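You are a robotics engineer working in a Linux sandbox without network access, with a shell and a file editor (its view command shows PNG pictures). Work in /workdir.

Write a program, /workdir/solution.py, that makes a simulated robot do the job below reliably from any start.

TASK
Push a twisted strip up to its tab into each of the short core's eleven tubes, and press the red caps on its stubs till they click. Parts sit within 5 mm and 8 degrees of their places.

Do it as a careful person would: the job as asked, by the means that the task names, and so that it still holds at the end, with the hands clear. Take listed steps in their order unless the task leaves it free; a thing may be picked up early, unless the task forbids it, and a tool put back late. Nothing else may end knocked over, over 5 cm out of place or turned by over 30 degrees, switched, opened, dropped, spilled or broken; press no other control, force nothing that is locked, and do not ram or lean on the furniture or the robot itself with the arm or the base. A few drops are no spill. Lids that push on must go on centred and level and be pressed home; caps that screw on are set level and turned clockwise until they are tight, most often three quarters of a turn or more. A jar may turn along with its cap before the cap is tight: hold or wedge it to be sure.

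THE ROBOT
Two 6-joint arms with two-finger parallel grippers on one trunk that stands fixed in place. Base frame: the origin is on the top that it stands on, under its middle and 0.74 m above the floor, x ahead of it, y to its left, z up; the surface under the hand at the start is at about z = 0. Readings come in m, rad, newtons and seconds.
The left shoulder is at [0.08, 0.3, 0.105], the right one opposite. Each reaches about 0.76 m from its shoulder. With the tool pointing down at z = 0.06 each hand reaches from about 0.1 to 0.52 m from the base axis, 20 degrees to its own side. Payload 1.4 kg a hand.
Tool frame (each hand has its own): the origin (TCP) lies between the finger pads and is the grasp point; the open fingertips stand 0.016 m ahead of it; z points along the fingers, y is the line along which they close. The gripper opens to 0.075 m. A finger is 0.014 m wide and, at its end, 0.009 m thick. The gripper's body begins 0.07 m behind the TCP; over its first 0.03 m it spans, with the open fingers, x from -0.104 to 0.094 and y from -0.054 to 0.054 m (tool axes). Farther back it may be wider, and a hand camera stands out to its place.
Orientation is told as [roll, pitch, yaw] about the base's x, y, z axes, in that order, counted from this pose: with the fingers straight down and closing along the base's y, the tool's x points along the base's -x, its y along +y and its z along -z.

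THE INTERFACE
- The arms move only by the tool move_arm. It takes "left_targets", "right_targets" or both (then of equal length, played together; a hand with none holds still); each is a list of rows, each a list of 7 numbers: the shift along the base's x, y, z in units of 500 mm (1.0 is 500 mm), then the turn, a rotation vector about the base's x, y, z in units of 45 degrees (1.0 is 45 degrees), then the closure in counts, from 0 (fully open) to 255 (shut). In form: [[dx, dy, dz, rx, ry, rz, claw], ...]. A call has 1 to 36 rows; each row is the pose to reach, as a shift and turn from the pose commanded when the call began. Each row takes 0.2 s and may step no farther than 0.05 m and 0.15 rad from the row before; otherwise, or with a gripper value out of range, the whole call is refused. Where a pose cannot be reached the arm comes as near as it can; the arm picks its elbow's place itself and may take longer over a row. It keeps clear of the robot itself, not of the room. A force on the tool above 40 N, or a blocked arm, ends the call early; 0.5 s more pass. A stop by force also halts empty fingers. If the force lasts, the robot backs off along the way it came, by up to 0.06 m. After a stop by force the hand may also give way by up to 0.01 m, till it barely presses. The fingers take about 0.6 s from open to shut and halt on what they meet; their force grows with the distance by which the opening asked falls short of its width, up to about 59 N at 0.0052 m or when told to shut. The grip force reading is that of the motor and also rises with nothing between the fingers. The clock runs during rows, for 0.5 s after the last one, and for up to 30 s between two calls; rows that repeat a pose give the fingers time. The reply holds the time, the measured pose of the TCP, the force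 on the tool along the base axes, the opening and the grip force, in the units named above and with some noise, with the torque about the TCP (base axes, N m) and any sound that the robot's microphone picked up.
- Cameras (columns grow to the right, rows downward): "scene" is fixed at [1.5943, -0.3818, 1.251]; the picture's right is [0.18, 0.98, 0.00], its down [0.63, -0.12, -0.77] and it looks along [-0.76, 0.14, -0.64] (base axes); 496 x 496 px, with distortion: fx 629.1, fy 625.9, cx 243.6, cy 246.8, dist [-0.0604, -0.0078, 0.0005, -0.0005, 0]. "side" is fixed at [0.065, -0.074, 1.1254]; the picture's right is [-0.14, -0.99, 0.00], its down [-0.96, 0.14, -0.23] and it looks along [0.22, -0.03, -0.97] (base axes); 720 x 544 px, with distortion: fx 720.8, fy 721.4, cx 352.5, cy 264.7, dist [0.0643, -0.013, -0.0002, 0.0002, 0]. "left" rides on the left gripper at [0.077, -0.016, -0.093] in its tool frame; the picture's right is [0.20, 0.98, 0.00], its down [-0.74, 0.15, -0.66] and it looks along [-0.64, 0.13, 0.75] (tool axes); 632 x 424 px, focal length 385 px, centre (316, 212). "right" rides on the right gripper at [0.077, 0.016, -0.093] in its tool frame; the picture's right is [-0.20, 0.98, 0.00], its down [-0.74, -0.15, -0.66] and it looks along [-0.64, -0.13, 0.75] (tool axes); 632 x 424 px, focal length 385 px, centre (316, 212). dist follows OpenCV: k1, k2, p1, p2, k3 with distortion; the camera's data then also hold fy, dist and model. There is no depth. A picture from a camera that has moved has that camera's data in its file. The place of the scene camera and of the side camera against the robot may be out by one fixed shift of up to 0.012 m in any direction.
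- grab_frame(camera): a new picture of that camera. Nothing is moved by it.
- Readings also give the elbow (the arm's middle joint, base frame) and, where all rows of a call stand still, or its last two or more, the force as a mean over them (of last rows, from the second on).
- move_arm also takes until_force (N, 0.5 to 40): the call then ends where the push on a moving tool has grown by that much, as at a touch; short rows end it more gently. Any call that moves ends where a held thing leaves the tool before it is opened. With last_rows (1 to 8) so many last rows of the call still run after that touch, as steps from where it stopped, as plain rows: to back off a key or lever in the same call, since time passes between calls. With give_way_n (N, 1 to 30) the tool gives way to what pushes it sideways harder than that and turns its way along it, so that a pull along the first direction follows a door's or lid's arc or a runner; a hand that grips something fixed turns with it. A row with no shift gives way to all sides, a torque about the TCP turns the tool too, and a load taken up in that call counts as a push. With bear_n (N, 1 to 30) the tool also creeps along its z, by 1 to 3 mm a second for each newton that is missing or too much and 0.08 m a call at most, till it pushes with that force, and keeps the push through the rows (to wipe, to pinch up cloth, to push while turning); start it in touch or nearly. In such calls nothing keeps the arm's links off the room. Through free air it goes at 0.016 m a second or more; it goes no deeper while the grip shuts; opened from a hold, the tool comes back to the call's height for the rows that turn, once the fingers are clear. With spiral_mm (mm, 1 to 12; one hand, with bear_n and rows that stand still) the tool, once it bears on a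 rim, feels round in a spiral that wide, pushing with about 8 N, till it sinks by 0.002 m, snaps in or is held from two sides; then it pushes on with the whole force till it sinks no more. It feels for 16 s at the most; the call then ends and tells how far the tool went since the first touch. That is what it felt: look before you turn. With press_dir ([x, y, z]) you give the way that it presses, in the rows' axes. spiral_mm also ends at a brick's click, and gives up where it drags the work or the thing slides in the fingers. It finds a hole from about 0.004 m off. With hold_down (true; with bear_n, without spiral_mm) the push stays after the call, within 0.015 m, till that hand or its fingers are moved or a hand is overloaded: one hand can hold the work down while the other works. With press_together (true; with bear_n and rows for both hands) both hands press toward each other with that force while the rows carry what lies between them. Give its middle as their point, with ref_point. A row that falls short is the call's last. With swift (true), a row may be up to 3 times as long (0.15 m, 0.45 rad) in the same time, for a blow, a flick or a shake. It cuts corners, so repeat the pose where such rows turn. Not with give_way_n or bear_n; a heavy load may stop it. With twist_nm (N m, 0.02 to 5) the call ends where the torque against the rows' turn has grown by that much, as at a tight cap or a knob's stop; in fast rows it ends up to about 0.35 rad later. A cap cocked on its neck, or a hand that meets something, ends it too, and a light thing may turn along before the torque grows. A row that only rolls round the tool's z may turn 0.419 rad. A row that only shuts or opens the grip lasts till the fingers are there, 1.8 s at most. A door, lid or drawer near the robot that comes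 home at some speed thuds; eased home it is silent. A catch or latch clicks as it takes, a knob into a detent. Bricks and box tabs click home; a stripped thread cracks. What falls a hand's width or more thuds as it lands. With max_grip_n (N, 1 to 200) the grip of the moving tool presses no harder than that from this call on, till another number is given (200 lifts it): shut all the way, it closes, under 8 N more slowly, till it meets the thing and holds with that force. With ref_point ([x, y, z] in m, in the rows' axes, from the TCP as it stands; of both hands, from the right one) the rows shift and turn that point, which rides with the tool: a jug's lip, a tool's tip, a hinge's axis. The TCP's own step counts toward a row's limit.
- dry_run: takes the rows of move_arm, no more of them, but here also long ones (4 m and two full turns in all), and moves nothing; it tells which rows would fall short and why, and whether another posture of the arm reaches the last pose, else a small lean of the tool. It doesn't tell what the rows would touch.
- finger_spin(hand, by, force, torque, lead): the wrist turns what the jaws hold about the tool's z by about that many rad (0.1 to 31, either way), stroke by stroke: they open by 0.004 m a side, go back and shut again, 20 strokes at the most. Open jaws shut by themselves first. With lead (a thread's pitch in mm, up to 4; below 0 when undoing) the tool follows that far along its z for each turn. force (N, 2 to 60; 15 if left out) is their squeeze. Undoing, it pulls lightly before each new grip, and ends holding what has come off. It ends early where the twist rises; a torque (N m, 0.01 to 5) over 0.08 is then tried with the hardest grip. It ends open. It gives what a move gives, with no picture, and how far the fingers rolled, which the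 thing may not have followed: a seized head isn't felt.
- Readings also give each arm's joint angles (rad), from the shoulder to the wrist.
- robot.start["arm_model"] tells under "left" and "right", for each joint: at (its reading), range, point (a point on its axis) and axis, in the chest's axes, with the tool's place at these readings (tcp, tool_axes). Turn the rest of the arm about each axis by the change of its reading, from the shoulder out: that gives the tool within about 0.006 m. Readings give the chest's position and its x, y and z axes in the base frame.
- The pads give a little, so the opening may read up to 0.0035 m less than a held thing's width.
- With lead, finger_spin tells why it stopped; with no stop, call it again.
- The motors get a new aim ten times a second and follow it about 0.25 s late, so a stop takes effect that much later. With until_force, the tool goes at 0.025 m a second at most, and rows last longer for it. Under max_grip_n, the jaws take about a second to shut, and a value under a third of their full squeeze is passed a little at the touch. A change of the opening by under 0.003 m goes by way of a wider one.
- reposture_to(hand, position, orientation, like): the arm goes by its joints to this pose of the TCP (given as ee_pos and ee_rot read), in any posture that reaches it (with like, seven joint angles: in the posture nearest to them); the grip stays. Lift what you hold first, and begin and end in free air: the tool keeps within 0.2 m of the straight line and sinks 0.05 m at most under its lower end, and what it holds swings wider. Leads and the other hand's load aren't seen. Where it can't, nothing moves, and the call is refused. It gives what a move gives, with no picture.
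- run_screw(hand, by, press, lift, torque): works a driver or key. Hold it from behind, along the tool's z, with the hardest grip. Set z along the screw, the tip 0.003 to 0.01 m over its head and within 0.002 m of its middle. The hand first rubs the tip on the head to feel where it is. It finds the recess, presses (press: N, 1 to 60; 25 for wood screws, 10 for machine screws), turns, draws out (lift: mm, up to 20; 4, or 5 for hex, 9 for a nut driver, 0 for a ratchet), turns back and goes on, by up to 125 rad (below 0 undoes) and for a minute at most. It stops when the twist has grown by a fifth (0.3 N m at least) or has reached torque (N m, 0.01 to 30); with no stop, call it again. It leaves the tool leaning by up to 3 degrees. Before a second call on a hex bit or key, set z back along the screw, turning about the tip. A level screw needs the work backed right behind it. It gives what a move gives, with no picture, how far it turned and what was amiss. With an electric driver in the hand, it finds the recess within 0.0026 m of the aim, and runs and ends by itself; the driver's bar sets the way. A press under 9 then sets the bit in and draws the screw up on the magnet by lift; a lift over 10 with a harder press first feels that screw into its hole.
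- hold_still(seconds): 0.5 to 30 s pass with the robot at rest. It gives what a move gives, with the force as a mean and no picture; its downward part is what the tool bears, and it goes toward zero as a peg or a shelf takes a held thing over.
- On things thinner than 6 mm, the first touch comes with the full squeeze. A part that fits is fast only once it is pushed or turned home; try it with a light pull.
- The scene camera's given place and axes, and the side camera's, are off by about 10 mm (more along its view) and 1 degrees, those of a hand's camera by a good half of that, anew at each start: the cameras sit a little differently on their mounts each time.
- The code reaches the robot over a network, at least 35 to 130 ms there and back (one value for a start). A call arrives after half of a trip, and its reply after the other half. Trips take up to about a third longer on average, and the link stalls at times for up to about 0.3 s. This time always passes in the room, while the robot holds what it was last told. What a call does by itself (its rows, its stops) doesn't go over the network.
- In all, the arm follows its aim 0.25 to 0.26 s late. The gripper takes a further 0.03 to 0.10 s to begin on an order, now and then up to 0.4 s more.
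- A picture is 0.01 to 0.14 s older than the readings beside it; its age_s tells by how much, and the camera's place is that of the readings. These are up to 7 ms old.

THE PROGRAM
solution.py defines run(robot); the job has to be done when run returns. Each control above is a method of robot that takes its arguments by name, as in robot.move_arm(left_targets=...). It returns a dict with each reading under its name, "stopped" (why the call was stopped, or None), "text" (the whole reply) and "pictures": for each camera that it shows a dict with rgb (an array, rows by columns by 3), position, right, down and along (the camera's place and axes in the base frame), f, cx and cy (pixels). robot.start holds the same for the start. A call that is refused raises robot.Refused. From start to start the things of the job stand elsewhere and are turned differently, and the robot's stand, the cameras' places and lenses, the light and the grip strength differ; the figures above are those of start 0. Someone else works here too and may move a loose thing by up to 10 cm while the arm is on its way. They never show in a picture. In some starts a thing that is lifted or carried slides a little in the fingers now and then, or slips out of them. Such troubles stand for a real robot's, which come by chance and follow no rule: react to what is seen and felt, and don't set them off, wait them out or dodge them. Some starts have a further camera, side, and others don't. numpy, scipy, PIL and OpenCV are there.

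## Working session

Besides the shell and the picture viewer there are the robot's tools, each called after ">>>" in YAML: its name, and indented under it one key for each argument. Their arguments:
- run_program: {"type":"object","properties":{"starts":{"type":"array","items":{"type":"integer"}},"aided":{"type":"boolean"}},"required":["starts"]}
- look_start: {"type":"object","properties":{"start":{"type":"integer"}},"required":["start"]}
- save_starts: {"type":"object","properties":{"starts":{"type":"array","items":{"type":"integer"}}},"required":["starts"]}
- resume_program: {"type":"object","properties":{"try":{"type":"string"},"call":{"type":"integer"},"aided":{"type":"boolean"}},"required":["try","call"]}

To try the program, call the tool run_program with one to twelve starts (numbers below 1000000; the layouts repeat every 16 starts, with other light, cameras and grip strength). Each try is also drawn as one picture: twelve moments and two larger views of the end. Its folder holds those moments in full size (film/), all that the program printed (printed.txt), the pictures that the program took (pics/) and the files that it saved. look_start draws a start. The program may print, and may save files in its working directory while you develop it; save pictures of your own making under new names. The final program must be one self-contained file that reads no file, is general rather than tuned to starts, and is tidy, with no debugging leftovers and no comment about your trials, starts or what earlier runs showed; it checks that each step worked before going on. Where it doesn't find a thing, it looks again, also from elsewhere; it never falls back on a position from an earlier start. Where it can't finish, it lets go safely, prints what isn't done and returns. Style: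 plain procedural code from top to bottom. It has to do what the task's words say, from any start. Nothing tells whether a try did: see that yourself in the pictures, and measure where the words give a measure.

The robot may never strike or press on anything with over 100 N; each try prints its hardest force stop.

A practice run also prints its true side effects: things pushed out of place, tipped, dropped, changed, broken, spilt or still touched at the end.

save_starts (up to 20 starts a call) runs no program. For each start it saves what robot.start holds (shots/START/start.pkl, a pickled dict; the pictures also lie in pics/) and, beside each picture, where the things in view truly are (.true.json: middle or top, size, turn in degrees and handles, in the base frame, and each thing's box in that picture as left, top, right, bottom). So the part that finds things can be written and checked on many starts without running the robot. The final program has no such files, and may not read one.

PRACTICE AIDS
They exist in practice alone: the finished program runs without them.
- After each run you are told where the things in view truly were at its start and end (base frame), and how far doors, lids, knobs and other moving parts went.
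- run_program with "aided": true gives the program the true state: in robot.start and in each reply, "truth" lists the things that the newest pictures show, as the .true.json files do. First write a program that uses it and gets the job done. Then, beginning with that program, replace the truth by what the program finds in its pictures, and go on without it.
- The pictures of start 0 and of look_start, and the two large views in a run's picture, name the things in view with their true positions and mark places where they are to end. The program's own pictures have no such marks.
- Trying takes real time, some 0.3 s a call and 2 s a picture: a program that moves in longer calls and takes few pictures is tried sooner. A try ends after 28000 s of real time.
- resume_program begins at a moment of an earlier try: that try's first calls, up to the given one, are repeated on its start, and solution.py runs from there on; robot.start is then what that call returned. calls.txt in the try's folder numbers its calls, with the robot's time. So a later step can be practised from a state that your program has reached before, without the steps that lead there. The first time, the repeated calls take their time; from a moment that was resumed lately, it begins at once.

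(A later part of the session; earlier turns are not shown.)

```bash
cd /workdir/dev; cat p1_base.py p2_see.py
```

```text
"""Push eleven twisted strips into the short core's tubes, then press the red caps onto its stubs.

The hand cameras calibrate both arms on the core and map the loose parts. One hand holds a strip
by its tab while the other hand's camera guides it into the tube.
"""
import functools
import itertools
import math

import cv2
import numpy as np
from scipy.spatial import cKDTree
from scipy.spatial.distance import cdist
from scipy.spatial.transform import Rotation

HANDS = ("left", "right")
SIDE = {"left": 1.0, "right": -1.0}
OTHER = {"left": "right", "right": "left"}
EX, EY, EZ = np.eye(3)
DOWN = np.diag([-1.0, 1.0, -1.0])
DEG = np.pi / 180

# The arm: link lengths, the forearm's bend, the tool's offset from the roll axis, joint ranges.
UPPER, FORE, BEND, WRIST, TOOL, CRANK = 0.264, 0.2522, 0.2402, 0.074, 0.166, 0.0443
Q_LOW = np.array([-2.0, -1.535, 0.035, -1.535, -1.535, -2.059])
Q_HIGH = np.array([2.0, 2.059, 3.054, 1.535, 1.535, 2.059])
FULL_OPENING, FINGER_TIP = 0.075, 0.013
# A finger's cross-sections in the tool frame: z, the x of its sloping back, its thickness.
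FINGER = np.array([(0.012, -0.006, 0.0025), (-0.014, -0.027, 0.007), (-0.033, -0.043, 0.0145),
                   (-0.048, -0.062, 0.021), (-0.058, -0.097, 0.027), (-0.070, -0.097, 0.029)])

# The core. Its frame lies in the middle mouth, with x along the tubes and z up.
TUBES, TUBE_PITCH, TUBE_RADIUS, TUBE_Z = 11, 0.028, 0.0105, 0.045
MOUTHS = np.outer(5 - np.arange(TUBES), EY) * TUBE_PITCH
LABEL, SEAMS, SEAM_END = (0.0476, 0.0778, -0.0901, -0.0198, 0.0214), (0.0165, 0.111), 0.1607
STUBS, STUB_TOP, COLLAR_TOP, CORE_TOP = np.array([(0.0565, 0.135), (0.0565, -0.135)]), 0.0855, 0.071, 0.067
# Boxes in its frame, with z from the table: body, brackets, clamp, capped stubs; the racks' plates and combs.
FIXTURES = np.array([[(0, 0.128), (-0.166, 0.166), (0, CORE_TOP)], [(0, 0.115), (-0.192, 0.192), (0, 0.03)],
                     [(0.085, 0.17), (0.025, 0.078), (0, 0.1)]]
                    + [[(x - 0.012, x + 0.012), (y - 0.012, y + 0.012), (0, 0.09)] for x, y in STUBS]
                    + [[x, y, (0, z)] for y in ((0.196, 0.405), (-0.372, -0.196))
                       for x, z in (((-0.105, 0.069), 0.008), ((-0.075, -0.047), 0.025), ((0.01, 0.056), 0.029))])
RACKED_Z, WALL = 0.03, 0.6

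# All that the program knows: readings, commands, calibration and the map of the parts.
W = {}


# ---------------------------------------------------------------- geometry

def rot(v):
    x, y, z = map(float, v)
    angle = math.hypot(x, y, z) + 1e-30
    x, y, z, c, s, k = x / angle, y / angle, z / angle, math.cos(angle), math.sin(angle), 1 - math.cos(angle)
    return np.array([(c + x * x * k, x * y * k - z * s, x * z * k + y * s),
                     (x * y * k + z * s, c + y * y * k, y * z * k - x * s),
                     (x * z * k - y * s, y * z * k + x * s, c + z * z * k)])


def rotvec(R):
    axis, cosine = np.array([R[2, 1] - R[1, 2], R[0, 2] - R[2, 0], R[1, 0] - R[0, 1]]) / 2, (R.trace() - 1) / 2
    sine = math.hypot(*axis) + 1e-30
    return axis * (math.atan2(sine, cosine) / sine) if cosine > -0.99 else Rotation.from_matrix(R).as_rotvec()


def pose(R=np.eye(3), p=(0, 0, 0)):
    T = np.zeros((4, 4))
    T[:3, :3], T[:3, 3], T[3, 3] = R, p, 1
    return T


def inv(T):
    return pose(T[:3, :3].T, -T[:3, :3].T @ T[:3, 3])


def apply(T, X):
    return np.asarray(X) @ T[:3, :3].T + T[:3, 3]


def nudge(T, x):
    """T moved by a shift and a turn that are given in its own axes."""
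    return T @ pose(rot(x[3:6]), x[:3])


def gap(A, B):
    """The shift and turn, in A's axes, that lead from A to B."""
    D = inv(A) @ B
    return np.r_[D[:3, 3], rotvec(D[:3, :3])]


def shifted(T, d):
    return pose(T[:3, :3], T[:3, 3] + d)


def unit(v):
    return v / (np.linalg.norm(v, axis=-1, keepdims=True) + 1e-12)


def heading(T):
    return np.arctan2(T[1, 0], T[0, 0])


def wrap(a, period=2 * np.pi):
    return (a + period / 2) % period - period / 2


# ---------------------------------------------------------------- kinematics

def arm_chain(h, q):
    """The tool's pose, and the shoulder, elbow, pitch joint and wrist centre."""
    pitch = q[1] + q[2] + q[3]
    angles = np.array([q[1], q[1] + q[2] - BEND, pitch])
    lengths = np.array([UPPER, FORE, WRIST])
    out = 0.02 + np.r_[0, np.cumsum(lengths * np.sin(angles))]
    up = 0.105 + np.r_[0, np.cumsum(lengths * np.cos(angles))]
    joints = np.c_[0.06 + out * np.cos(q[0]), 0.3 * SIDE[h] + out * np.sin(q[0]), up]
    R = rot(EZ * q[0]) @ rot(EY * pitch) @ rot(EX * q[4]) @ rot(EZ * q[5])
    return pose(R, joints[3] + R @ (CRANK, 0, TOOL)), joints


def fk(h, q):
    return arm_chain(h, q)[0]


def ik(h, T):
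    """Joint angles for a tool pose, whatever their ranges; None where it is too far."""
    x, y, z = (T[:3] @ (-CRANK, 0, -TOOL, 1) - (0.06, 0.3 * SIDE[h], 0.105)).tolist()
    turn = math.atan2(y, x)
    M = rot((0, 0, -turn)) @ T[:3, :3]
    pitch = math.atan2(M[0, 2], M[2, 2]) % (2 * np.pi)
    out, up = math.hypot(x, y) - 0.02 - WRIST * math.sin(pitch), z - WRIST * math.cos(pitch)
    c = (out ** 2 + up ** 2 - UPPER ** 2 - FORE ** 2) / (2 * UPPER * FORE)
    if abs(c) >= 1:
        return None
    elbow = math.acos(c)
    lean = math.atan2(out, up) - math.atan2(FORE * math.sin(elbow), UPPER + FORE * c)
    return np.array([turn, lean, elbow + BEND, pitch - lean - elbow - BEND,
                     math.atan2(-M[1, 2], math.hypot(M[1, 0], M[1, 1])), math.atan2(M[1, 0], M[1, 1])])


def read_pose(h):
    r = W["reply"]
    return pose(Rotation.from_euler("xyz", r[h + "_ee_rot"]).as_matrix() @ DOWN, r[h + "_ee_pos"])


def given_pose(picture):
    u, _, vt = np.linalg.svd(np.c_[picture["right"], picture["down"], picture["along"]])
    return pose(u @ vt, picture["position"])


# ---------------------------------------------------------------- calibration
# Unknowns: for each arm six joint offsets and six errors of its camera's mount; the core's x, y, yaw.

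def offsets(h, x=None):
    k = 12 * HANDS.index(h)
    return (W["cal"] if x is None else x)[k:k + 6]


def mount(h, x=None):
    k = 12 * HANDS.index(h) + 6
    return nudge(W["mount"][h], (W["cal"] if x is None else x)[k:k + 6])


def camera_pose(h, q, x=None):
    return fk(h, q + offsets(h, x)) @ mount(h, x)


def core_pose(x=None):
    cx, cy, yaw = (W["cal"] if x is None else x)[24:]
    return pose(rot(EZ * yaw), (cx, cy, TUBE_Z))


def start_calibration(start):
    arm = np.r_[np.array([0.7, 1.2, 1.0, 1.5, 1.6, 1.6]) * DEG, 0.004, 0.004, 0.008, [0.5 * DEG] * 3]
    W["mount"] = {h: inv(read_pose(h)) @ given_pose(start["pictures"][h]) for h in HANDS}
    W["cal"] = np.r_[np.zeros(24), 0.33, -0.1, 0.0]
    W["cov"] = np.diag(np.r_[arm, arm, 0.3, 0.3, 0.3] ** 2)
    W["tints"] = {h: [] for h in HANDS}


def slopes(f, x):
    return np.array([(f(x + 1e-6 * e) - f(x - 1e-6 * e)) / 2e-6 for e in np.eye(len(x))]).T


def learn(residual, noise):
    """An iterated Kalman update of the calibration from a residual that should be zero."""
    x = W["cal"]
    for _ in range(3):
        J = slopes(residual, x)
        gain = W["cov"] @ J.T @ np.linalg.inv(J @ W["cov"] @ J.T + noise)
        x = W["cal"] - gain @ (residual(x) + J @ (W["cal"] - x))
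    keep = np.eye(len(x)) - gain @ J
    W["cal"], W["cov"] = x, keep @ W["cov"] @ keep.T + gain @ noise @ gain.T


def joint_play(view, T):
    """The covariance that the joints' play gives to a pose T measured in this view."""
    h, q = view["hand"], view["q"]
    seen = inv(camera_pose(h, q)) @ T
    J = slopes(lambda d: gap(T, camera_pose(h, q + d) @ seen), np.zeros(6))
    return J @ np.diag((np.array([0.2, 0.1, 0.1, 0.15, 0.2, 0.2]) * DEG) ** 2) @ J.T


# ---------------------------------------------------------------- pictures

def make_view(h, picture, opening):
    q = ik(h, given_pose(picture) @ inv(W["mount"][h]))
    rgb = cv2.GaussianBlur(picture["rgb"].astype(np.float32), (0, 0), 0.7)
    view = {"hand": h, "q": q, "T": camera_pose(h, q), "rgb": rgb, "grey": rgb.mean(2),
            "f": picture["f"], "centre": np.array([picture["cx"], picture["cy"]])}
    hidden = np.ones(rgb.shape[:2], np.uint8)
    hidden[1:-1, 1:-1] = 0
    for part in hand_parts(opening):
        cover(view, hidden, apply(fk(h, q + offsets(h)), part))
    view["free"] = 1 - cv2.dilate(hidden, np.ones((7, 7))).astype(np.float32)
    add_colours(view)
    return view


def hand_parts(opening):
    """The fingers and their rail as convex pieces, each given by its corners in the tool frame."""
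    parts = [np.array(list(itertools.product((-0.098, 0.010), (-0.053, 0.053), (-0.068, -0.096))))]
    for side in (1, -1):
        for pair in zip(FINGER, FINGER[1:]):
            parts.append(np.array([(x, side * (opening / 2 + y), z) for z, back, thick in pair
                                   for x in (back, 0.008) for y in (0, thick)]))
    return parts


def cover(view, mask, corners):
    """Paint a convex body into a mask."""
    if apply(inv(view["T"]), corners)[:, 2].min() > 0.005:
        cv2.fillConvexPoly(mask, cv2.convexHull(np.round(project(view, corners)).astype(np.int32)), 1)


def project(view, X, T=np.eye(4)):
    Y = apply(inv(view["T"]) @ T, X)
    return Y[..., :2] / np.maximum(Y[..., 2:], 0.01) * view["f"] + view["centre"]


def on_plane(view, uv, z):
    """Where the rays through pixels meet the level plane at height z."""
    uv = np.asarray(uv, float)
    rays = np.concatenate([(uv - view["centre"]) / view["f"], np.ones(uv.shape[:-1] + (1,))], -1)
    rays = rays @ view["T"][:3, :3].T
    return view["T"][:3, 3] + rays * (z - view["T"][2, 3]) / np.minimum(rays[..., 2:], -1e-3)


def sample(image, uv):
    """Values between pixels; zero outside the picture."""
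    flat = np.clip(uv, -9, 9999).reshape(-1, 2).astype(np.float32)
    rows = np.resize(flat, (len(flat) // 1024 + 1, 1024, 2))
    values = cv2.remap(image, rows, None, cv2.INTER_LINEAR).reshape((-1,) + image.shape[2:])
    return values[:len(flat)].reshape(uv.shape[:-1] + image.shape[2:])


def edge_normals(view, T, X, along, outward):
    """Pixels of edge points, and the normals there that point to the side of `outward`."""
    uv = project(view, X, T)
    n = unit(project(view, X + 1e-4 * along, T) - uv)[:, ::-1] * (1, -1)
    return uv, n * np.sign(np.sum(n * (project(view, X + 1e-4 * outward, T) - uv), 1))[:, None]


def find_edges(image, uv, n, reach):
    """How far along each normal the image rises most steeply, and by how much a pixel."""
    s = np.arange(-reach - 0.5, reach + 0.6, 0.25)
    values = sample(image, uv[:, None] + s[:, None] * n[:, None])
    rise, s = values[:, 4:] - values[:, :-4], s[2:-2]
    if rise.ndim == 3:
        rise = np.linalg.norm(rise, axis=2)
    best = np.argmax(rise * np.exp(-0.5 * (s / reach) ** 2), 1)
    strength = rise[np.arange(len(best)), best]
    weight = np.clip(rise - 0.5 * strength[:, None], 0, None) * (abs(s - s[best, None]) < 1.6) + 1e-9
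    return weight @ s / weight.sum(1), strength


def edge_slopes(view, T, X, n):
    """How edge points move along their normals, in pixels, as T is nudged."""
    C = inv(view["T"]) @ T
    Y = apply(C, X)
    pull = np.c_[n, -np.sum(n * Y[:, :2], 1) / Y[:, 2]] * view["f"] / Y[:, 2:] @ C[:3, :3]
    return np.c_[pull, np.cross(X, pull)]


def fit_outline(views, T, measure, cov, reaches, prior=None):
    """Fit a pose to edges. measure(view, T, reach) gives points, normals, misses and weights.

    A seventh unknown is the swelling of outlines by blur. Returns the pose, what the pictures
    alone tell about it (an information matrix) and the share of edge points that agree.
    """
    prior = T if prior is None else prior
    stiffness = np.zeros((7, 7))
    stiffness[:6, :6], stiffness[6, 6] = np.linalg.inv(cov), 1 / 0.3 ** 2
    swell, info, agree = 0.0, np.zeros((7, 7)), 0.0
    for reach in reaches:
        found = [(view,) + measure(view, T, reach) for view in views]
        J = np.vstack([np.c_[edge_slopes(v, T, X, n), np.ones(len(X))] for v, X, n, _, _ in found])
        miss = np.concatenate([f[3] for f in found]) - swell
        trust = np.concatenate([f[4] for f in found])
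        x = np.zeros(7)
        for scale in (0.5, 0.3, 0.2):
            weight = trust / (1 + ((miss - J @ x) / (0.2 + scale * reach)) ** 2) ** 2
            info = J.T @ (J * weight[:, None])
            pull = J.T @ (weight * miss) - stiffness @ np.r_[gap(prior, T), swell]
            x = np.linalg.solve(info + stiffness, pull)
        agree = np.sum((abs(miss - J @ x) < 0.8) & (trust > 0)) / max(len(miss), 20)
        T, swell = nudge(T, x), swell + x[6]
    info = info[:6, :6] - np.outer(info[:6, 6], info[6, :6]) / (info[6, 6] + stiffness[6, 6])
    return T, info, agree


# ---------------------------------------------------------------- the core

def core_edges():
    """Points on the mouths, round the label and along the dark seams in the yellow bands.

    For each: its place, its direction, the way to the bright side, and whether that is the yellow side.
    """
    a = np.arange(28) * 2 * np.pi / 28
    ring = np.tile(np.c_[0 * a, np.cos(a), np.sin(a)], (TUBES, 1))
    edges = [np.c_[np.repeat(MOUTHS, 28, 0) + TUBE_RADIUS * ring, np.cross(EX, ring), ring, np.zeros(len(ring))]]
    x0, x1, y0, y1, z = LABEL
    corners = [(x0, y0), (x1, y0), (x1, y1), (x0, y1)]
    lines = [(p, q, 0.0025, 0) for p, q in zip(corners, corners[1:] + corners[:1])]
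    for x, side in itertools.product(SEAMS, (1, -1)):
        lines.append(((x + 0.0023 * side, side * SEAM_END), (x + 0.0023 * side, -side * SEAM_END), 0.009, 1))
        lines.append(((x + 0.0075 + 0.004 * side, side * SEAM_END), (x + 0.0075 - 0.004 * side, side * SEAM_END), 0.002, 1))
    for p, q, step, yellow in lines:
        p, d = np.r_[p, z], np.r_[np.subtract(q, p), 0]
        for s in np.linspace(0.06, 0.94, int(np.linalg.norm(d) / step)):
            edges.append(np.r_[p + s * d, unit(d), np.cross(EZ, unit(d)), yellow])
    return np.split(np.vstack(edges), (3, 6, 9), 1)


CORE_EDGES = core_edges()


def core_outline(view, T):
    """The core's edge points that nothing hides, with their pixels, normals and kind."""
    X, along, bright, yellow = CORE_EDGES
    uv, n = edge_normals(view, T, X, along, bright)
    tabs = np.zeros(view["grey"].shape, np.uint8)
    for mouth in MOUTHS[W["filled"]]:
        cover(view, tabs, apply(T, mouth + list(itertools.product((-0.023, 0), (-0.003, 0.003), (-0.014, 0.012)))))
    use = (sample(view["free"], uv) > 0.99) & (sample(tabs, uv) == 0)
    use &= (X[:, 0] > 0) | (unit(apply(inv(T), view["T"][:3, 3]) - X)[:, 0] < -0.2)
    return X[use], uv[use], n[use], yellow[use, 0] > 0


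def measure_core(view, T, reach):
    X, uv, n, yellow = core_outline(view, T)
    miss, strength = np.where(yellow, find_edges(view["yellow"], uv, n, reach), find_edges(view["grey"], uv, n, reach))
    return X, n, miss, np.clip(strength / 2 - 0.7, 0, 1) * np.where(yellow, 0.4, 1)


def slid_onto_core(view, T):
    """The core's pose, turned about the eye to where its edges fit the picture best."""
    _, uv, n, yellow = core_outline(view, T)
    shifts = np.array(list(itertools.product(np.arange(-21, 22, 1.5), repeat=2)))
    spots = uv + shifts[:, None]
    rises = [sample(view[kind], spots + 1.5 * n) - sample(view[kind], spots - 1.5 * n) for kind in ("yellow", "grey")]
    score = np.sqrt(np.clip(np.where(yellow, *rises), 0, 25)).sum(1)
    u, v = shifts[np.argmax(score * np.exp(-0.5 * np.sum(shifts ** 2, 1) / 60 ** 2))] / view["f"]
    return nudge(view["T"], (0, 0, 0, -v, u, 0)) @ inv(view["T"]) @ T


def dark_ovals(view):
    """Middle and longer axis, in pixels, of all that looks like a tube's mouth."""
    ovals = []
    for level in np.geomspace(130, 10, 26):
        outlines = cv2.findContours((view["grey"] < level).astype(np.uint8), cv2.RETR_LIST,
                                    cv2.CHAIN_APPROX_NONE)[0]
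        for c in outlines:
            if not 20 < len(c) < 300 or cv2.contourArea(c, True) > -35:
                continue
            middle, (a, b), angle = cv2.fitEllipse(c)
            if not 0 < b < 4 * a or any(np.hypot(*(o[:2] - middle)) < a / 2 for o in ovals):
                continue
            radii = np.hypot(*((c[:, 0] - middle) @ rot(EZ * angle * DEG)[:2, :2] / (a / 2, b / 2)).T)
            if np.std(radii) * a / 2 < 0.5 + 0.01 * a and abs(radii.mean() - 1) < 0.03:
                ovals.append(np.array([*middle, b]))
    return np.array(ovals).reshape(-1, 3)


def row_of_mouths(view):
    """Pixels and places of the longest evenly spaced row of mouths, from left to right."""
    ovals = dark_ovals(view)
    X = on_plane(view, ovals[:, :2], TUBE_Z)
    size = ovals[:, 2] * apply(inv(view["T"]), X)[:, 2] / view["f"]
    keep = (size > 0.013) & (size < 0.034)
    uv, X, best = ovals[keep, :2], X[keep], []
    for i, j in itertools.permutations(range(len(X)), 2):
        d = X[j] - X[i]
        if abs(np.linalg.norm(d) - TUBE_PITCH) > 0.01 or d[1] > -abs(d[0]):
            continue
        row = [i, j]
        while len(row) <= TUBES:
            off = np.linalg.norm(X - (2 * X[row[-1]] - X[row[-2]]), axis=1)
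            if off.min() > 0.005:
                break
            row.append(off.argmin())
        best = max(best, row, key=len)
    return uv[best], X[best]


def core_spread(view):
    """How far the core may seem out of place in this view, as a covariance."""
    T, h, q = core_pose(), view["hand"], view["q"]
    J = slopes(lambda x: gap(T, view["T"] @ inv(camera_pose(h, q, x)) @ core_pose(x)), W["cal"])
    return J @ W["cov"] @ J.T + joint_play(view, T)


def match_mouths(view):
    """The core's pose as the mouths' middles give it, or None if too few of them show."""
    uv, X = row_of_mouths(view)
    if len(uv) < 5:
        return None
    T, cov = core_pose(), core_spread(view)
    place = 5 - apply(inv(T), X)[:, 1] / TUBE_PITCH - np.arange(len(X))
    first = int(np.clip(round(place.mean()), 0, max(TUBES - len(uv), 0)))
    if len(uv) > TUBES or len(uv) < TUBES and cov[1, 1] > TUBE_PITCH ** 2:
        return None
    mouths, x = MOUTHS[first:first + len(uv)], np.zeros(6)
    for _ in range(6):
        J = slopes(lambda d: project(view, mouths, nudge(T, d)).ravel(), x)
        miss = (uv - project(view, mouths, nudge(T, x))).ravel() + J @ x
        x = np.linalg.solve(J.T @ J + np.linalg.inv(cov), J.T @ miss)
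    return nudge(T, x)


def sight_core(view):
    """Find the core in a view, refine the calibration, and set the view's pose by the core.

    The fit must be clearly better than those that lie whole tubes to the side of it.
    """
    def fits(guesses):
        found = [fit_outline([view], T, measure_core, spread, (5, 4, 3, 2, 1.5, 1.5), core_pose()) for T in guesses]
        return sorted(found, key=lambda fit: -fit[2])

    spread = 4 * core_spread(view)
    best = fits(T for T in (core_pose(), slid_onto_core(view, core_pose()), match_mouths(view)) if T is not None)[0]
    asides = [best[0] @ pose(p=k * TUBE_PITCH * EY) for k in (-2, -1, 1, 2)]
    rivals = fits(T for T in asides if abs(gap(core_pose(), T)[1]) < 3 * spread[1, 1] ** 0.5 + 0.008)
    (T, info, agree), *rivals = sorted([best] + rivals, key=lambda fit: -fit[2])
    noise = np.linalg.inv(info + np.eye(6)) + np.diag([0.0002] * 3 + [0.002] * 3) ** 2
    W["dbg"] = np.array([agree] + [f[2] for f in rivals]), np.sqrt(np.diag(noise)) * SC  #DBG
    needed = max(0.62, rivals[0][2] + 0.04) if rivals else 0.45
    if agree < needed or np.trace(noise[:3, :3]) > 0.004 ** 2:
        return False
    h, q, seen = view["hand"], view["q"], inv(view["T"]) @ T
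    learn(lambda x: gap(core_pose(x), camera_pose(h, q, x) @ seen), noise + joint_play(view, T))
    view["T"] = core_pose() @ inv(seen)
    return True
```

```bash
cd /workdir/dev; cat p3_strip.py p4_map.py
```

```text
# ---------------------------------------------------------------- strips
# A strip's frame lies in its middle, with x toward the tip and z across the tab.

TIP, TAB_END, SHOULDER, TWIST_START, HALF_TURN = 0.071, -0.071, -0.049, -0.045, 0.040
HALF_WIDTH, HALF_TAB, HALF_THICK, HALF_TAB_THICK = 0.009, 0.012, 0.0007, 0.001
TAPER_START, HALF_TIP = 0.063, 0.006
LEFT_HANDED = 1.0


def twist(x):
    return LEFT_HANDED * np.pi * np.maximum(x - TWIST_START, 0) / HALF_TURN


def half_width(x):
    return np.where(x < SHOULDER, HALF_TAB, np.interp(x, (TAPER_START, TIP), (HALF_WIDTH, HALF_TIP)))


def strip_point(x, across):
    """The point at x along a strip and at -1 to 1 across it."""
    r = across * half_width(x)
    return np.stack([x + 0 * r, r * np.sin(twist(x)), r * np.cos(twist(x))], -1)


def strip_edges():
    """Points on a strip's rim: place, direction, the way out of the sheet, the sheet's normal."""
    xs = np.r_[np.arange(-0.069, -0.050, 0.002), np.arange(-0.047, 0.0705, 0.002)]
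    X, along, out = [], [], []
    for side in (1, -1):
        X.append(strip_point(xs, side))
        along.append(unit(strip_point(xs + 1e-4, side) - X[-1]))
        out.append(unit(X[-1] * (0, 1, 1)))
    for x, across, way in ((TAB_END, np.linspace(-0.85, 0.85, 11), -EX),
                           (SHOULDER - 1e-6, np.array([-0.88, 0.88]), EX),
                           (TIP, np.array([-0.5, 0, 0.5]), EX)):
        X.append(strip_point(np.full(len(across), x), across))
        along.append(0 * X[-1] + unit(strip_point(np.array(x), 1) * (0, 1, 1)))
        out.append(0 * X[-1] + way)
    X, along, out = np.vstack(X), np.vstack(along), np.vstack(out)
    return X, along, out, unit(np.cross(along, out))


STRIP_EDGES = strip_edges()
HATCHING = strip_point(np.linspace(TAB_END, TIP, 700), (-1.0) ** np.arange(700))
STRIP_FACE = np.vstack([strip_point(np.linspace(SHOULDER, TIP, 41), s) for s in (0.7, 0, -0.7)])
STRIP_SHAPE = np.vstack([strip_point(np.linspace(TAB_END, TIP, 27), s) for s in (1, 0, -1)])


def draw_strip(view, T, canvas):
    uv = np.round(np.clip(project(view, HATCHING, T), -999, 1999) * 8).astype(np.int32)
    return cv2.polylines(canvas, [uv], False, 1, shift=3)


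def add_colours(view):
    """Balance the colours on the green mat, and tell for each pixel how much bare metal it shows."""
    rgb = view["rgb"] + 1
    tint = np.log(rgb[..., ::2] / rgb[..., 1:2])
    green = (tint[..., 0] < -0.17) & (tint.sum(2) < -0.3) & (rgb[..., 1] > 35) & (view["free"] > 0)
    tints = W["tints"][view["hand"]]
    if green.sum() > 5000:
        tints.append(np.median(tint[green], 0))
    white = np.exp(np.median(tints, 0) + (0.33, 0.075)) if tints else (1, 1)
    r, g, b = rgb[..., 0] / np.float32(white[0]), rgb[..., 1], rgb[..., 2] / np.float32(white[1])
    metal = np.minimum.reduce([(r - 0.72 * g) / 0.28, (b - 0.78 * g) / 0.22, (g - 0.6 * r) / 0.4, g])
    view["metal"] = np.maximum(metal, 0)
    view["pure"] = view["metal"] / g
    view["red"] = np.clip((r - 1.4 * np.maximum(g, b)) / (r + 10), 0, 1)
    view["redness"], view["yellow"] = r - 1.5 * g + 0.5 * b, (r + g) / 2 - b


def measure_strip(view, T, reach):
    X, along, out, normal = STRIP_EDGES
    eye = unit(apply(inv(T), view["T"][:3, 3]) - X)
    thick = np.where(X[:, :1] < SHOULDER, HALF_TAB_THICK, HALF_THICK)
    X = np.vstack([X + thick * normal, X - thick * normal])
    along, out, eye = np.tile(along, (2, 1)), np.tile(out, (2, 1)), np.tile(eye, (2, 1))
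    normal = np.vstack([normal, -normal])
    rim_seen, face_seen = np.sum(out * eye, 1), np.sum(normal * eye, 1)
    uv, n = edge_normals(view, T, X, along, out + normal)
    covered = sample(draw_strip(view, T, np.zeros(view["grey"].shape, np.uint8)), uv + 1.8 * n) > 0
    outline = (rim_seen > 0) != (face_seen > 0)
    use = (outline & ~covered | (rim_seen > 0.8)) & (sample(view["free"], uv) > 0.99) & ~in_core(apply(T, X))
    miss, strength = find_edges(-view["metal"], uv[use], n[use], reach)
    return X[use], n[use], miss, np.clip((strength - 3) / 12, 0, 1)


def strip_support(view, T):
    """Millimetres of this strip's outline that the picture bears out, and that it could show."""
    X, _, miss, weight = measure_strip(view, T, 1.5)
    return 2 * np.sum(weight * np.exp(-(miss / 0.9) ** 2)), 2 * len(X)


def strip_guesses(view, skip):
    """Likely poses, from blobs of metal that line up like a strip's lobes."""
    pure = np.where(view["free"] > 0, np.where(skip, 0, np.clip(2.5 * view["pure"] - 1, -1, 1)), 0)
    pure = pure.astype(np.float32)
    lobe = 0.007 * view["f"] / view["T"][2, 3]
    bright = np.clip(view["metal"] / (np.median(view["grey"]) + 10), 0, 1) * (pure > 0)
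    blobs = cv2.GaussianBlur(bright, (0, 0), 0.45 * lobe) - cv2.GaussianBlur(bright, (0, 0), 1.6 * lobe)
    peaks = (blobs == cv2.dilate(blobs, np.ones((int(2 * lobe) | 1,) * 2))) & (blobs > 0.12)
    rows, cols = np.nonzero(peaks)
    order = np.argsort(-blobs[rows, cols])[:40]
    yaw, roll = (g.ravel() for g in np.meshgrid(np.arange(72) * 5 * DEG, np.arange(6) * 30 * DEG))
    xs = np.arange(-0.068, 0.069, 0.004)
    guesses = []
    for uv in np.c_[cols, rows][order]:
        best = []
        for z in (0.009, 0.028):
            spot = on_plane(view, uv, z)
            if not on_mat(spot):
                continue
            axis = np.c_[np.cos(yaw), np.sin(yaw), 0 * yaw]
            side = unit(np.cross(view["T"][:3, 3] - spot, axis))
            tab = np.cos(roll)[:, None] * np.cross(axis, side) + np.sin(roll)[:, None] * side
            R = np.stack([axis, np.cross(tab, axis), tab], 2)
            lobe_x = wrap(TWIST_START + HALF_TURN * (0.5 - LEFT_HANDED * roll / np.pi) - 0.01, HALF_TURN) + 0.01
            middle = spot - lobe_x[:, None] * axis
            spine = middle[:, None] + xs[:, None] * axis[:, None]
            rim = np.einsum("hij,xj->hxi", R, strip_point(xs, 1))
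            wide = abs(np.einsum("hxi,hi->hx", rim, side))[..., None]
            margin = (wide + 0.0035) * side[:, None]
            inside = sum(sample(pure, project(view, spine + s * rim)) for s in (-0.5, 0.5))
            outside = sum(sample(pure, project(view, spine + s * margin)) for s in (-1, 1))
            score = np.sum((inside + 0.6) * (0.15 + wide[..., 0] / 0.009) - 0.5 * (outside + 2), 1) / len(xs)
            best += [(score[k], pose(R[k], middle[k])) for k in np.argsort(-score)[:1]]
        if best and max(b[0] for b in best) > 0.05:
            guesses.append(max(best, key=lambda b: b[0]))
    return [g[1] for g in sorted(guesses, key=lambda g: -g[0])]


def spread(T, along, across, up, roll, tilt, yaw):
    """A strip's covariance from spreads (m, degrees) that are told as for a strip lying level."""
    side = unit(np.cross(EZ, T[:3, 0]))
    R = np.kron(np.eye(2), T[:3, :3].T @ np.c_[T[:3, 0], side, np.cross(T[:3, 0], side)])
    return R @ np.diag(np.array([along, across, up, roll * DEG, tilt * DEG, yaw * DEG]) ** 2) @ R.T


def look_alikes(T):
    """Poses that put the lobes in the same places: slid along the screw, and end for end."""
    flipped = nudge(T, (0, 0, 0, 0, 0, np.pi))
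    flipped = nudge(flipped, (0, 0, 0, -2 * twist(0.0), 0, 0))
    return [nudge(S, (d, 0, 0, -LEFT_HANDED * np.pi * d / HALF_TURN, 0, 0))
            for S, shifts in ((T, (-0.04, -0.02, -0.01, 0.01, 0.02, 0.04)), (flipped, np.arange(-0.02, 0.061, 0.01)))
            for d in shifts]


def fit_strip(views, T, rough=True):
    """The best pose near T, whichever end is the tab; with its support and information."""
    def fitted(S, reaches):
        S, info, _ = fit_outline(views, S, measure_strip, spread(S, 0.004, 0.004, 0.006, 20, 5, 5), reaches)
        return sum(strip_support(v, S)[0] for v in views), S, info

    best = fitted(T, (7, 5, 4, 3, 2, 1.5) if rough else (4, 3, 2, 1.5))
    for _ in range(2):
        rivals = sorted(look_alikes(best[1]), key=lambda S: -sum(strip_support(v, S)[0] for v in views))
        rival = max((fitted(S, (4, 3, 2, 1.5)) for S in rivals[:3]), key=lambda r: r[0])
        if rival[0] <= best[0] + 2:
            break
        best = rival
    return best


def on_mat(p):
    x, y, _ = apply(inv(core_pose()), p)
    return -0.34 < x < 0.22 and abs(y) < 0.61 and not (-0.002 < x < 0.2 and abs(y) < 0.175)


def in_core(X):
    Y = apply(inv(core_pose()), X)
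    return (Y[:, 0] > -0.002) & (Y[:, 0] < 0.13) & (abs(Y[:, 1]) < 0.16)


def measure_tab(view, T, reach):
    """Edges of a tab in a tube. Its faces mirror the room, so any change of colour counts."""
    eye = apply(inv(T), view["T"][:3, 3]) - (TAB_END, 0, 0)
    X, along = tab_edges(np.sign(eye[1]))
    uv, n = edge_normals(view, T, X, along, unit(X - X.mean(0)))
    use = sample(view["free"], uv) > 0.99
    miss, strength = find_edges(view["rgb"], uv[use], n[use], reach)
    return X[use], n[use], miss, np.clip((strength - 2) / 5, 0, 1)


def tab_edges(near):
    """Points and directions on a tab's top and rear edges, and on the lower one of its near side."""
    xs, zs = np.linspace(TAB_END + 0.001, SHOULDER - 0.002, 12), np.linspace(-0.9, 0.9, 12) * HALF_TAB
    lines = [(np.c_[xs, 0 * xs + y, 0 * xs + z], EX) for y, z in ((1, 1), (-1, 1), (near, -1))]
    lines += [(np.c_[0 * zs + TAB_END, 0 * zs + y, zs / HALF_TAB], EZ) for y in (1, -1)]
    lines += [(np.array([(TAB_END, y, z) for y in (-0.4, 0, 0.4) for z in (1, -1)]), EY)]
    X = np.vstack([p for p, _ in lines]) * (1, HALF_TAB_THICK, HALF_TAB)
    return X, np.vstack([0 * p + d for p, d in lines])


def find_tab(view, tube):
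    """The pose of the strip in a tube, and the share of its tab's edges that the picture bears out."""
    gx, gy = (cv2.Sobel(view["rgb"], -1, *d, scale=1 / 8) * view["free"][..., None] for d in ((1, 0), (0, 1)))
    contrast = np.dstack([np.sum(a * b, 2) for a, b in ((gx, gx), (gx, 2 * gy), (gy, gy))])
    home, (rim, way, _, normal) = in_tube(tube, 0), STRIP_EDGES
    eye, neck = apply(inv(home), view["T"][:3, 3]), (rim[:, 0] > SHOULDER) & (rim[:, 0] < 0)
    shifts = np.array(list(itertools.product(np.arange(2, -48, -1), np.arange(-2, 2.1, 0.67), (-1.4,)))) / 1000
    best = []
    for roll in np.arange(-90, 90, 3) * DEG:
        R = rot(EX * roll)
        X, along = tab_edges(np.sign(eye @ R[:, 1]))
        X = np.vstack([X] + [rim[neck] + s * HALF_THICK * normal[neck] for s in (1, -1)]) @ R.T
        n = edge_normals(view, home, X, np.vstack([along, way[neck], way[neck]]) @ R.T, EY + EZ)[1]
        Y = X + shifts[:, None]
        across = np.sum(sample(contrast, project(view, Y, home)) * (n[:, [0, 0, 1]] * n[:, [0, 1, 1]]), 2)
        score = np.sum((np.clip(across, 0, 144) ** 0.25 - 1.3) * ((Y[..., 0] < SHOULDER - 0.001) | (X[:, 0] < SHOULDER)), 1)
        best.append((score.max(), nudge(home, np.r_[shifts[score.argmax()], roll, 0, 0])))
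    W["dbg"] = best  #DBG
    T = max(best, key=lambda b: b[0])[1]
    cov = np.diag([0.001, 0.0006, 0.0004, 3 * DEG, 0.2 * DEG, 0.3 * DEG]) ** 2
    T = fit_outline([view], T, measure_tab, cov, (1.5, 1.5, 1.5))[0]
    _, _, miss, weight = measure_tab(view, T, 1.5)
    return T, np.sum(weight * (abs(miss) < 0.8)) / len(along)


# ---------------------------------------------------------------- caps
# A cap's frame lies in its middle, with z up.

CAP_RADIUS, CAP_HEIGHT = 0.012, 0.019
RING = np.c_[np.cos(np.arange(72) * 5 * DEG), np.sin(np.arange(72) * 5 * DEG), np.zeros(72)]
CAP_RIMS = np.vstack([r * RING + z * EZ for r, z in ((0.012, -0.0095), (0.012, 0.0083), (0.0108, 0.0095))])
CAP_SHAPE = np.vstack([r * RING[::6] + z * EZ for r, z in ((0.012, -0.0095), (0.012, 0), (0.012, 0.0095), (0.006, 0.0095))])


def measure_cap(view, T, reach):
    hull = cv2.convexHull(project(view, CAP_RIMS, T).astype(np.float32), returnPoints=False)[:, 0]
    starts, sides = CAP_RIMS[hull], CAP_RIMS[np.roll(hull, 1)] - CAP_RIMS[hull]
    lengths = np.linalg.norm(sides, axis=1)
    way = np.arange(0, lengths.sum(), 0.0015)
    k = np.searchsorted(np.cumsum(lengths), way)
    X = starts[k] + unit(sides[k]) * (way - (np.cumsum(lengths) - lengths)[k])[:, None]
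    uv, n = edge_normals(view, T, X, unit(sides[k]), unit(X))
    mirroring = (X[:, 2] > 0.009) & (0 < unit(apply(inv(T), view["T"][:3, 3]))[2] < 0.45)
    use = (sample(view["free"], uv - 5 * n) > 0.99) & ~mirroring
    miss, strength = find_edges(-view["redness"], uv[use], n[use], reach)
    return X[use], n[use], miss, np.clip((strength - 2) / 8, 0, 1)


def sight_stub(view, stub):
    """Set a close view's pose by a stub's chamfers and flanks. Returns how well they stand out."""
    T = core_pose() @ pose(p=(*STUBS[stub], -TUBE_Z))
    eye = unit(apply(inv(T), view["T"][:3, 3]) * (1, 1, 0))
    near, side = RING[RING @ eye > -0.2], np.cross(EZ, eye)
    flanks = [s * 0.0093 * side + z * EZ for s in (1, -1) for z in np.linspace(0.072, 0.083, 12)]
    X = np.vstack([0.0125 * near + 0.0707 * EZ, 0.0083 * near + 0.0852 * EZ, flanks])
    along = np.vstack([np.cross(EZ, near)] * 2 + [np.tile(EZ, (len(flanks), 1))])
    uv, n = edge_normals(view, T, X, along, X)
    clear = view["free"] * (1 - cv2.dilate((view["red"] > 0.1).astype(np.uint8), np.ones((7, 7))))
    shifts = np.array(list(itertools.product(np.arange(-14, 14.1, 0.5), repeat=2)))
    spots = uv + shifts[:, None]
    inner, middle, outer = (sample(view["grey"], spots + s * n) for s in (-2, 0, 2))
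    signal = np.where(along[:, 2] > 0, abs(inner - outer) / 2, middle - np.maximum(inner, outer))
    score = np.mean(np.sqrt(np.clip(signal, 0, 16)) * sample(clear, spots), 1)
    best = np.argmax(score * np.exp(-0.5 * np.sum(shifts ** 2, 1) / 15 ** 2))
    depth = apply(inv(view["T"]) @ T, X)[:, 2].mean()
    if score[best] > 1:
        view["T"] = nudge(view["T"], np.r_[-shifts[best] * depth / view["f"], 0, 0, 0, 0])
    W["dbg"] = shifts[best], np.sort(score[np.linalg.norm(shifts - shifts[best], axis=1) > 4])[-1]  #DBG
    return score[best]


def fit_cap(views, T, shift, rise, turn=0.7):
    cov = np.diag(np.array([shift, shift, rise, turn * DEG, 0.7 * DEG, 0.01 * DEG]) ** 2)
    T, _, agree = fit_outline(views, T, measure_cap, cov, (12, 9, 7, 5, 4, 3, 2, 2))
    return T, agree


def unevenness(view, T):
    """How much the shade varies over a cap's top, beyond a slope. The closed end is even, the hollow one is not."""
    disc = np.vstack([r * RING[::3] for r in (0.002, 0.005, 0.008)])
    shade = np.log(sample(view["rgb"][..., 0], project(view, disc + EZ * CAP_HEIGHT / 2, T)) + 10)
    plane = np.c_[disc[:, :2], np.ones(len(disc))]
    return np.std(shade - plane @ np.linalg.lstsq(plane, shade, rcond=None)[0])


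def red_spots(view):
    """Where red patches of a cap's size lie, on the mat or loose on the core."""
    _, _, stats, middles = cv2.connectedComponentsWithStats((view["red"] > 0.3).astype(np.uint8))
    spots = []
    for uv, pixels in zip(middles[1:], stats[1:, 4]):
        spot = on_plane(view, uv, CORE_TOP + CAP_HEIGHT / 2)
        if in_core(spot[None])[0]:
            loose = np.linalg.norm(apply(inv(core_pose()), spot)[:2] - STUBS, axis=1).min() > 0.02
        else:
            spot = on_plane(view, uv, CAP_HEIGHT / 2)
            loose = on_mat(spot)
        if loose and 0.00015 < pixels * (apply(inv(view["T"]), spot)[2] / view["f"]) ** 2 < 0.0012:
            spots.append(spot)
    return spots


# ---------------------------------------------------------------- the map of loose parts

SPINE = np.outer(np.linspace(TAB_END, TIP, 15), EX)


def in_sight(view, X):
    """The share of these points that a view shows."""
    ahead = apply(inv(view["T"]), X)[:, 2] > 0.03
    return np.mean((sample(view["free"], project(view, X)) > 0.99) & ahead)


def behind_fixtures(view, X):
    steps = X[:, None] + unit(view["T"][:3, 3] - X)[:, None] * np.arange(0.015, 0.12, 0.015)[:, None]
    return fixed_distance(steps.reshape(-1, 3)).reshape(len(X), -1).min(1) < 0


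def overlap(A, B):
    """The share of strip A that lies along strip B."""
    X = apply(inv(B) @ A, SPINE)
    return np.mean((np.hypot(X[:, 1], X[:, 2]) < 0.008) & (abs(X[:, 0]) < TIP + 0.005))


def same_strip(view, A, B):
    flat = [pose(T[:3, :3], on_plane(view, project(view, T[:3, 3]), 0.01)) for T in (A, B)]
    return max(overlap(A, B), overlap(*flat)) > 0.3 and abs(A[:3, 0] @ B[:3, 0]) > 0.95


def grounded(view, T, heights):
    """A part set down on what must bear it, given the heights at which it may seem to float.

    Half of the least is put down to its distance from the eye, half to the arm, which will err alike.
    """
    height = min(heights, key=abs)
    height = height if abs(height) < 0.008 else 0.0
    ray = (T - view["T"])[:3, 3]
    return {"T": shifted(T, -height / 2 * (EZ + ray / min(ray[2], -0.05))), "lift": height / 2, "fails": 0}


def strip_sighting(view, guess, rough):
    """A strip near the guess as this view shows it, or None."""
    support, T, _ = fit_strip([view], guess, rough)
    possible = strip_support(view, T)[1]
    heights = apply(T, SPINE)[:, 2]
    if support < max(110, 0.5 * possible) or not -0.005 < heights.min() < 0.05 or not on_mat(T[:3, 3]):
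        return None
    whole = in_sight(view, apply(T, SPINE * 1.06)) == 1
    X, (x, y, _) = apply(T, STRIP_SHAPE), apply(inv(core_pose()), T[:3, 3])
    floats = [np.minimum(fixed_distance(X), X[:, 2]).min()]
    if abs(x) < 0.015 and 0.2 < abs(y) < 0.4 and T[:3, 0] @ core_pose()[:3, 0] > 0.99:
        floats = [T[2, 3] - RACKED_Z] + floats * int(T[2, 3] > 0.036)
    return dict(grounded(view, T, floats), support=support, whole=whole and support > 0.62 * possible)


def merge(view, parts, found, shape, same):
    """Bring a list of parts up to date with a view's sightings; what it should show and doesn't is dropped."""
    rest, kept = list(parts), []
    for seen in found:
        twins = sorted((p for p in rest if same(p["T"], seen["T"])), key=lambda p: -p["fails"])
        rest = [p for p in rest if not any(p is t for t in twins)]
        if twins and (seen["whole"] or not twins[0]["whole"] and seen["support"] > twins[0]["support"]):
            twins[0].update(seen, fails=twins[0]["fails"])
        kept.append(twins[0] if twins else seen)
    parts[:] = kept + [p for p in rest if in_sight(view, apply(p["T"], shape)) < 0.9
                       or behind_fixtures(view, apply(p["T"], shape)).mean() > 0.2]


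def map_strips(view):
    found, skip = [], np.zeros(view["grey"].shape, np.uint8)

    def consider(guess, rough):
        seen = strip_sighting(view, guess, rough)
        twins = [s for s in found if seen and same_strip(view, seen["T"], s["T"])]
        if seen and all(seen["support"] > s["support"] for s in twins):
            found[:] = [s for s in found if not any(s is t for t in twins)] + [seen]
            if seen["whole"]:
                draw_strip(view, seen["T"], skip)

    for known in W["strips"]:
        if in_sight(view, apply(known["T"], SPINE)) > 0.6:
            consider(known["T"], True)
    for guess in strip_guesses(view, cv2.dilate(skip, np.ones((5, 5))) > 0):
        if not any(s["whole"] and same_strip(view, guess, s["T"]) for s in found):
            consider(guess, True)
    merge(view, W["strips"], found, SPINE, lambda A, B: same_strip(view, A, B))


def map_caps(view):
    found = []
    for spot in red_spots(view):
        T, agree = fit_cap([view], pose(p=spot), 0.005, 0.005)
        whole = agree > 0.6 and in_sight(view, apply(T, CAP_RIMS)) == 1
        T = T if whole else pose(p=spot)
        X = apply(T, CAP_SHAPE)
        floats = [np.minimum(fixed_distance(X), X[:, 2]).min()]
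        found.append(dict(grounded(view, T, floats), support=agree + 0.01, whole=whole))
    merge(view, W["caps"], found, CAP_SHAPE, lambda A, B: np.linalg.norm((A - B)[:2, 3]) < 0.02)
```

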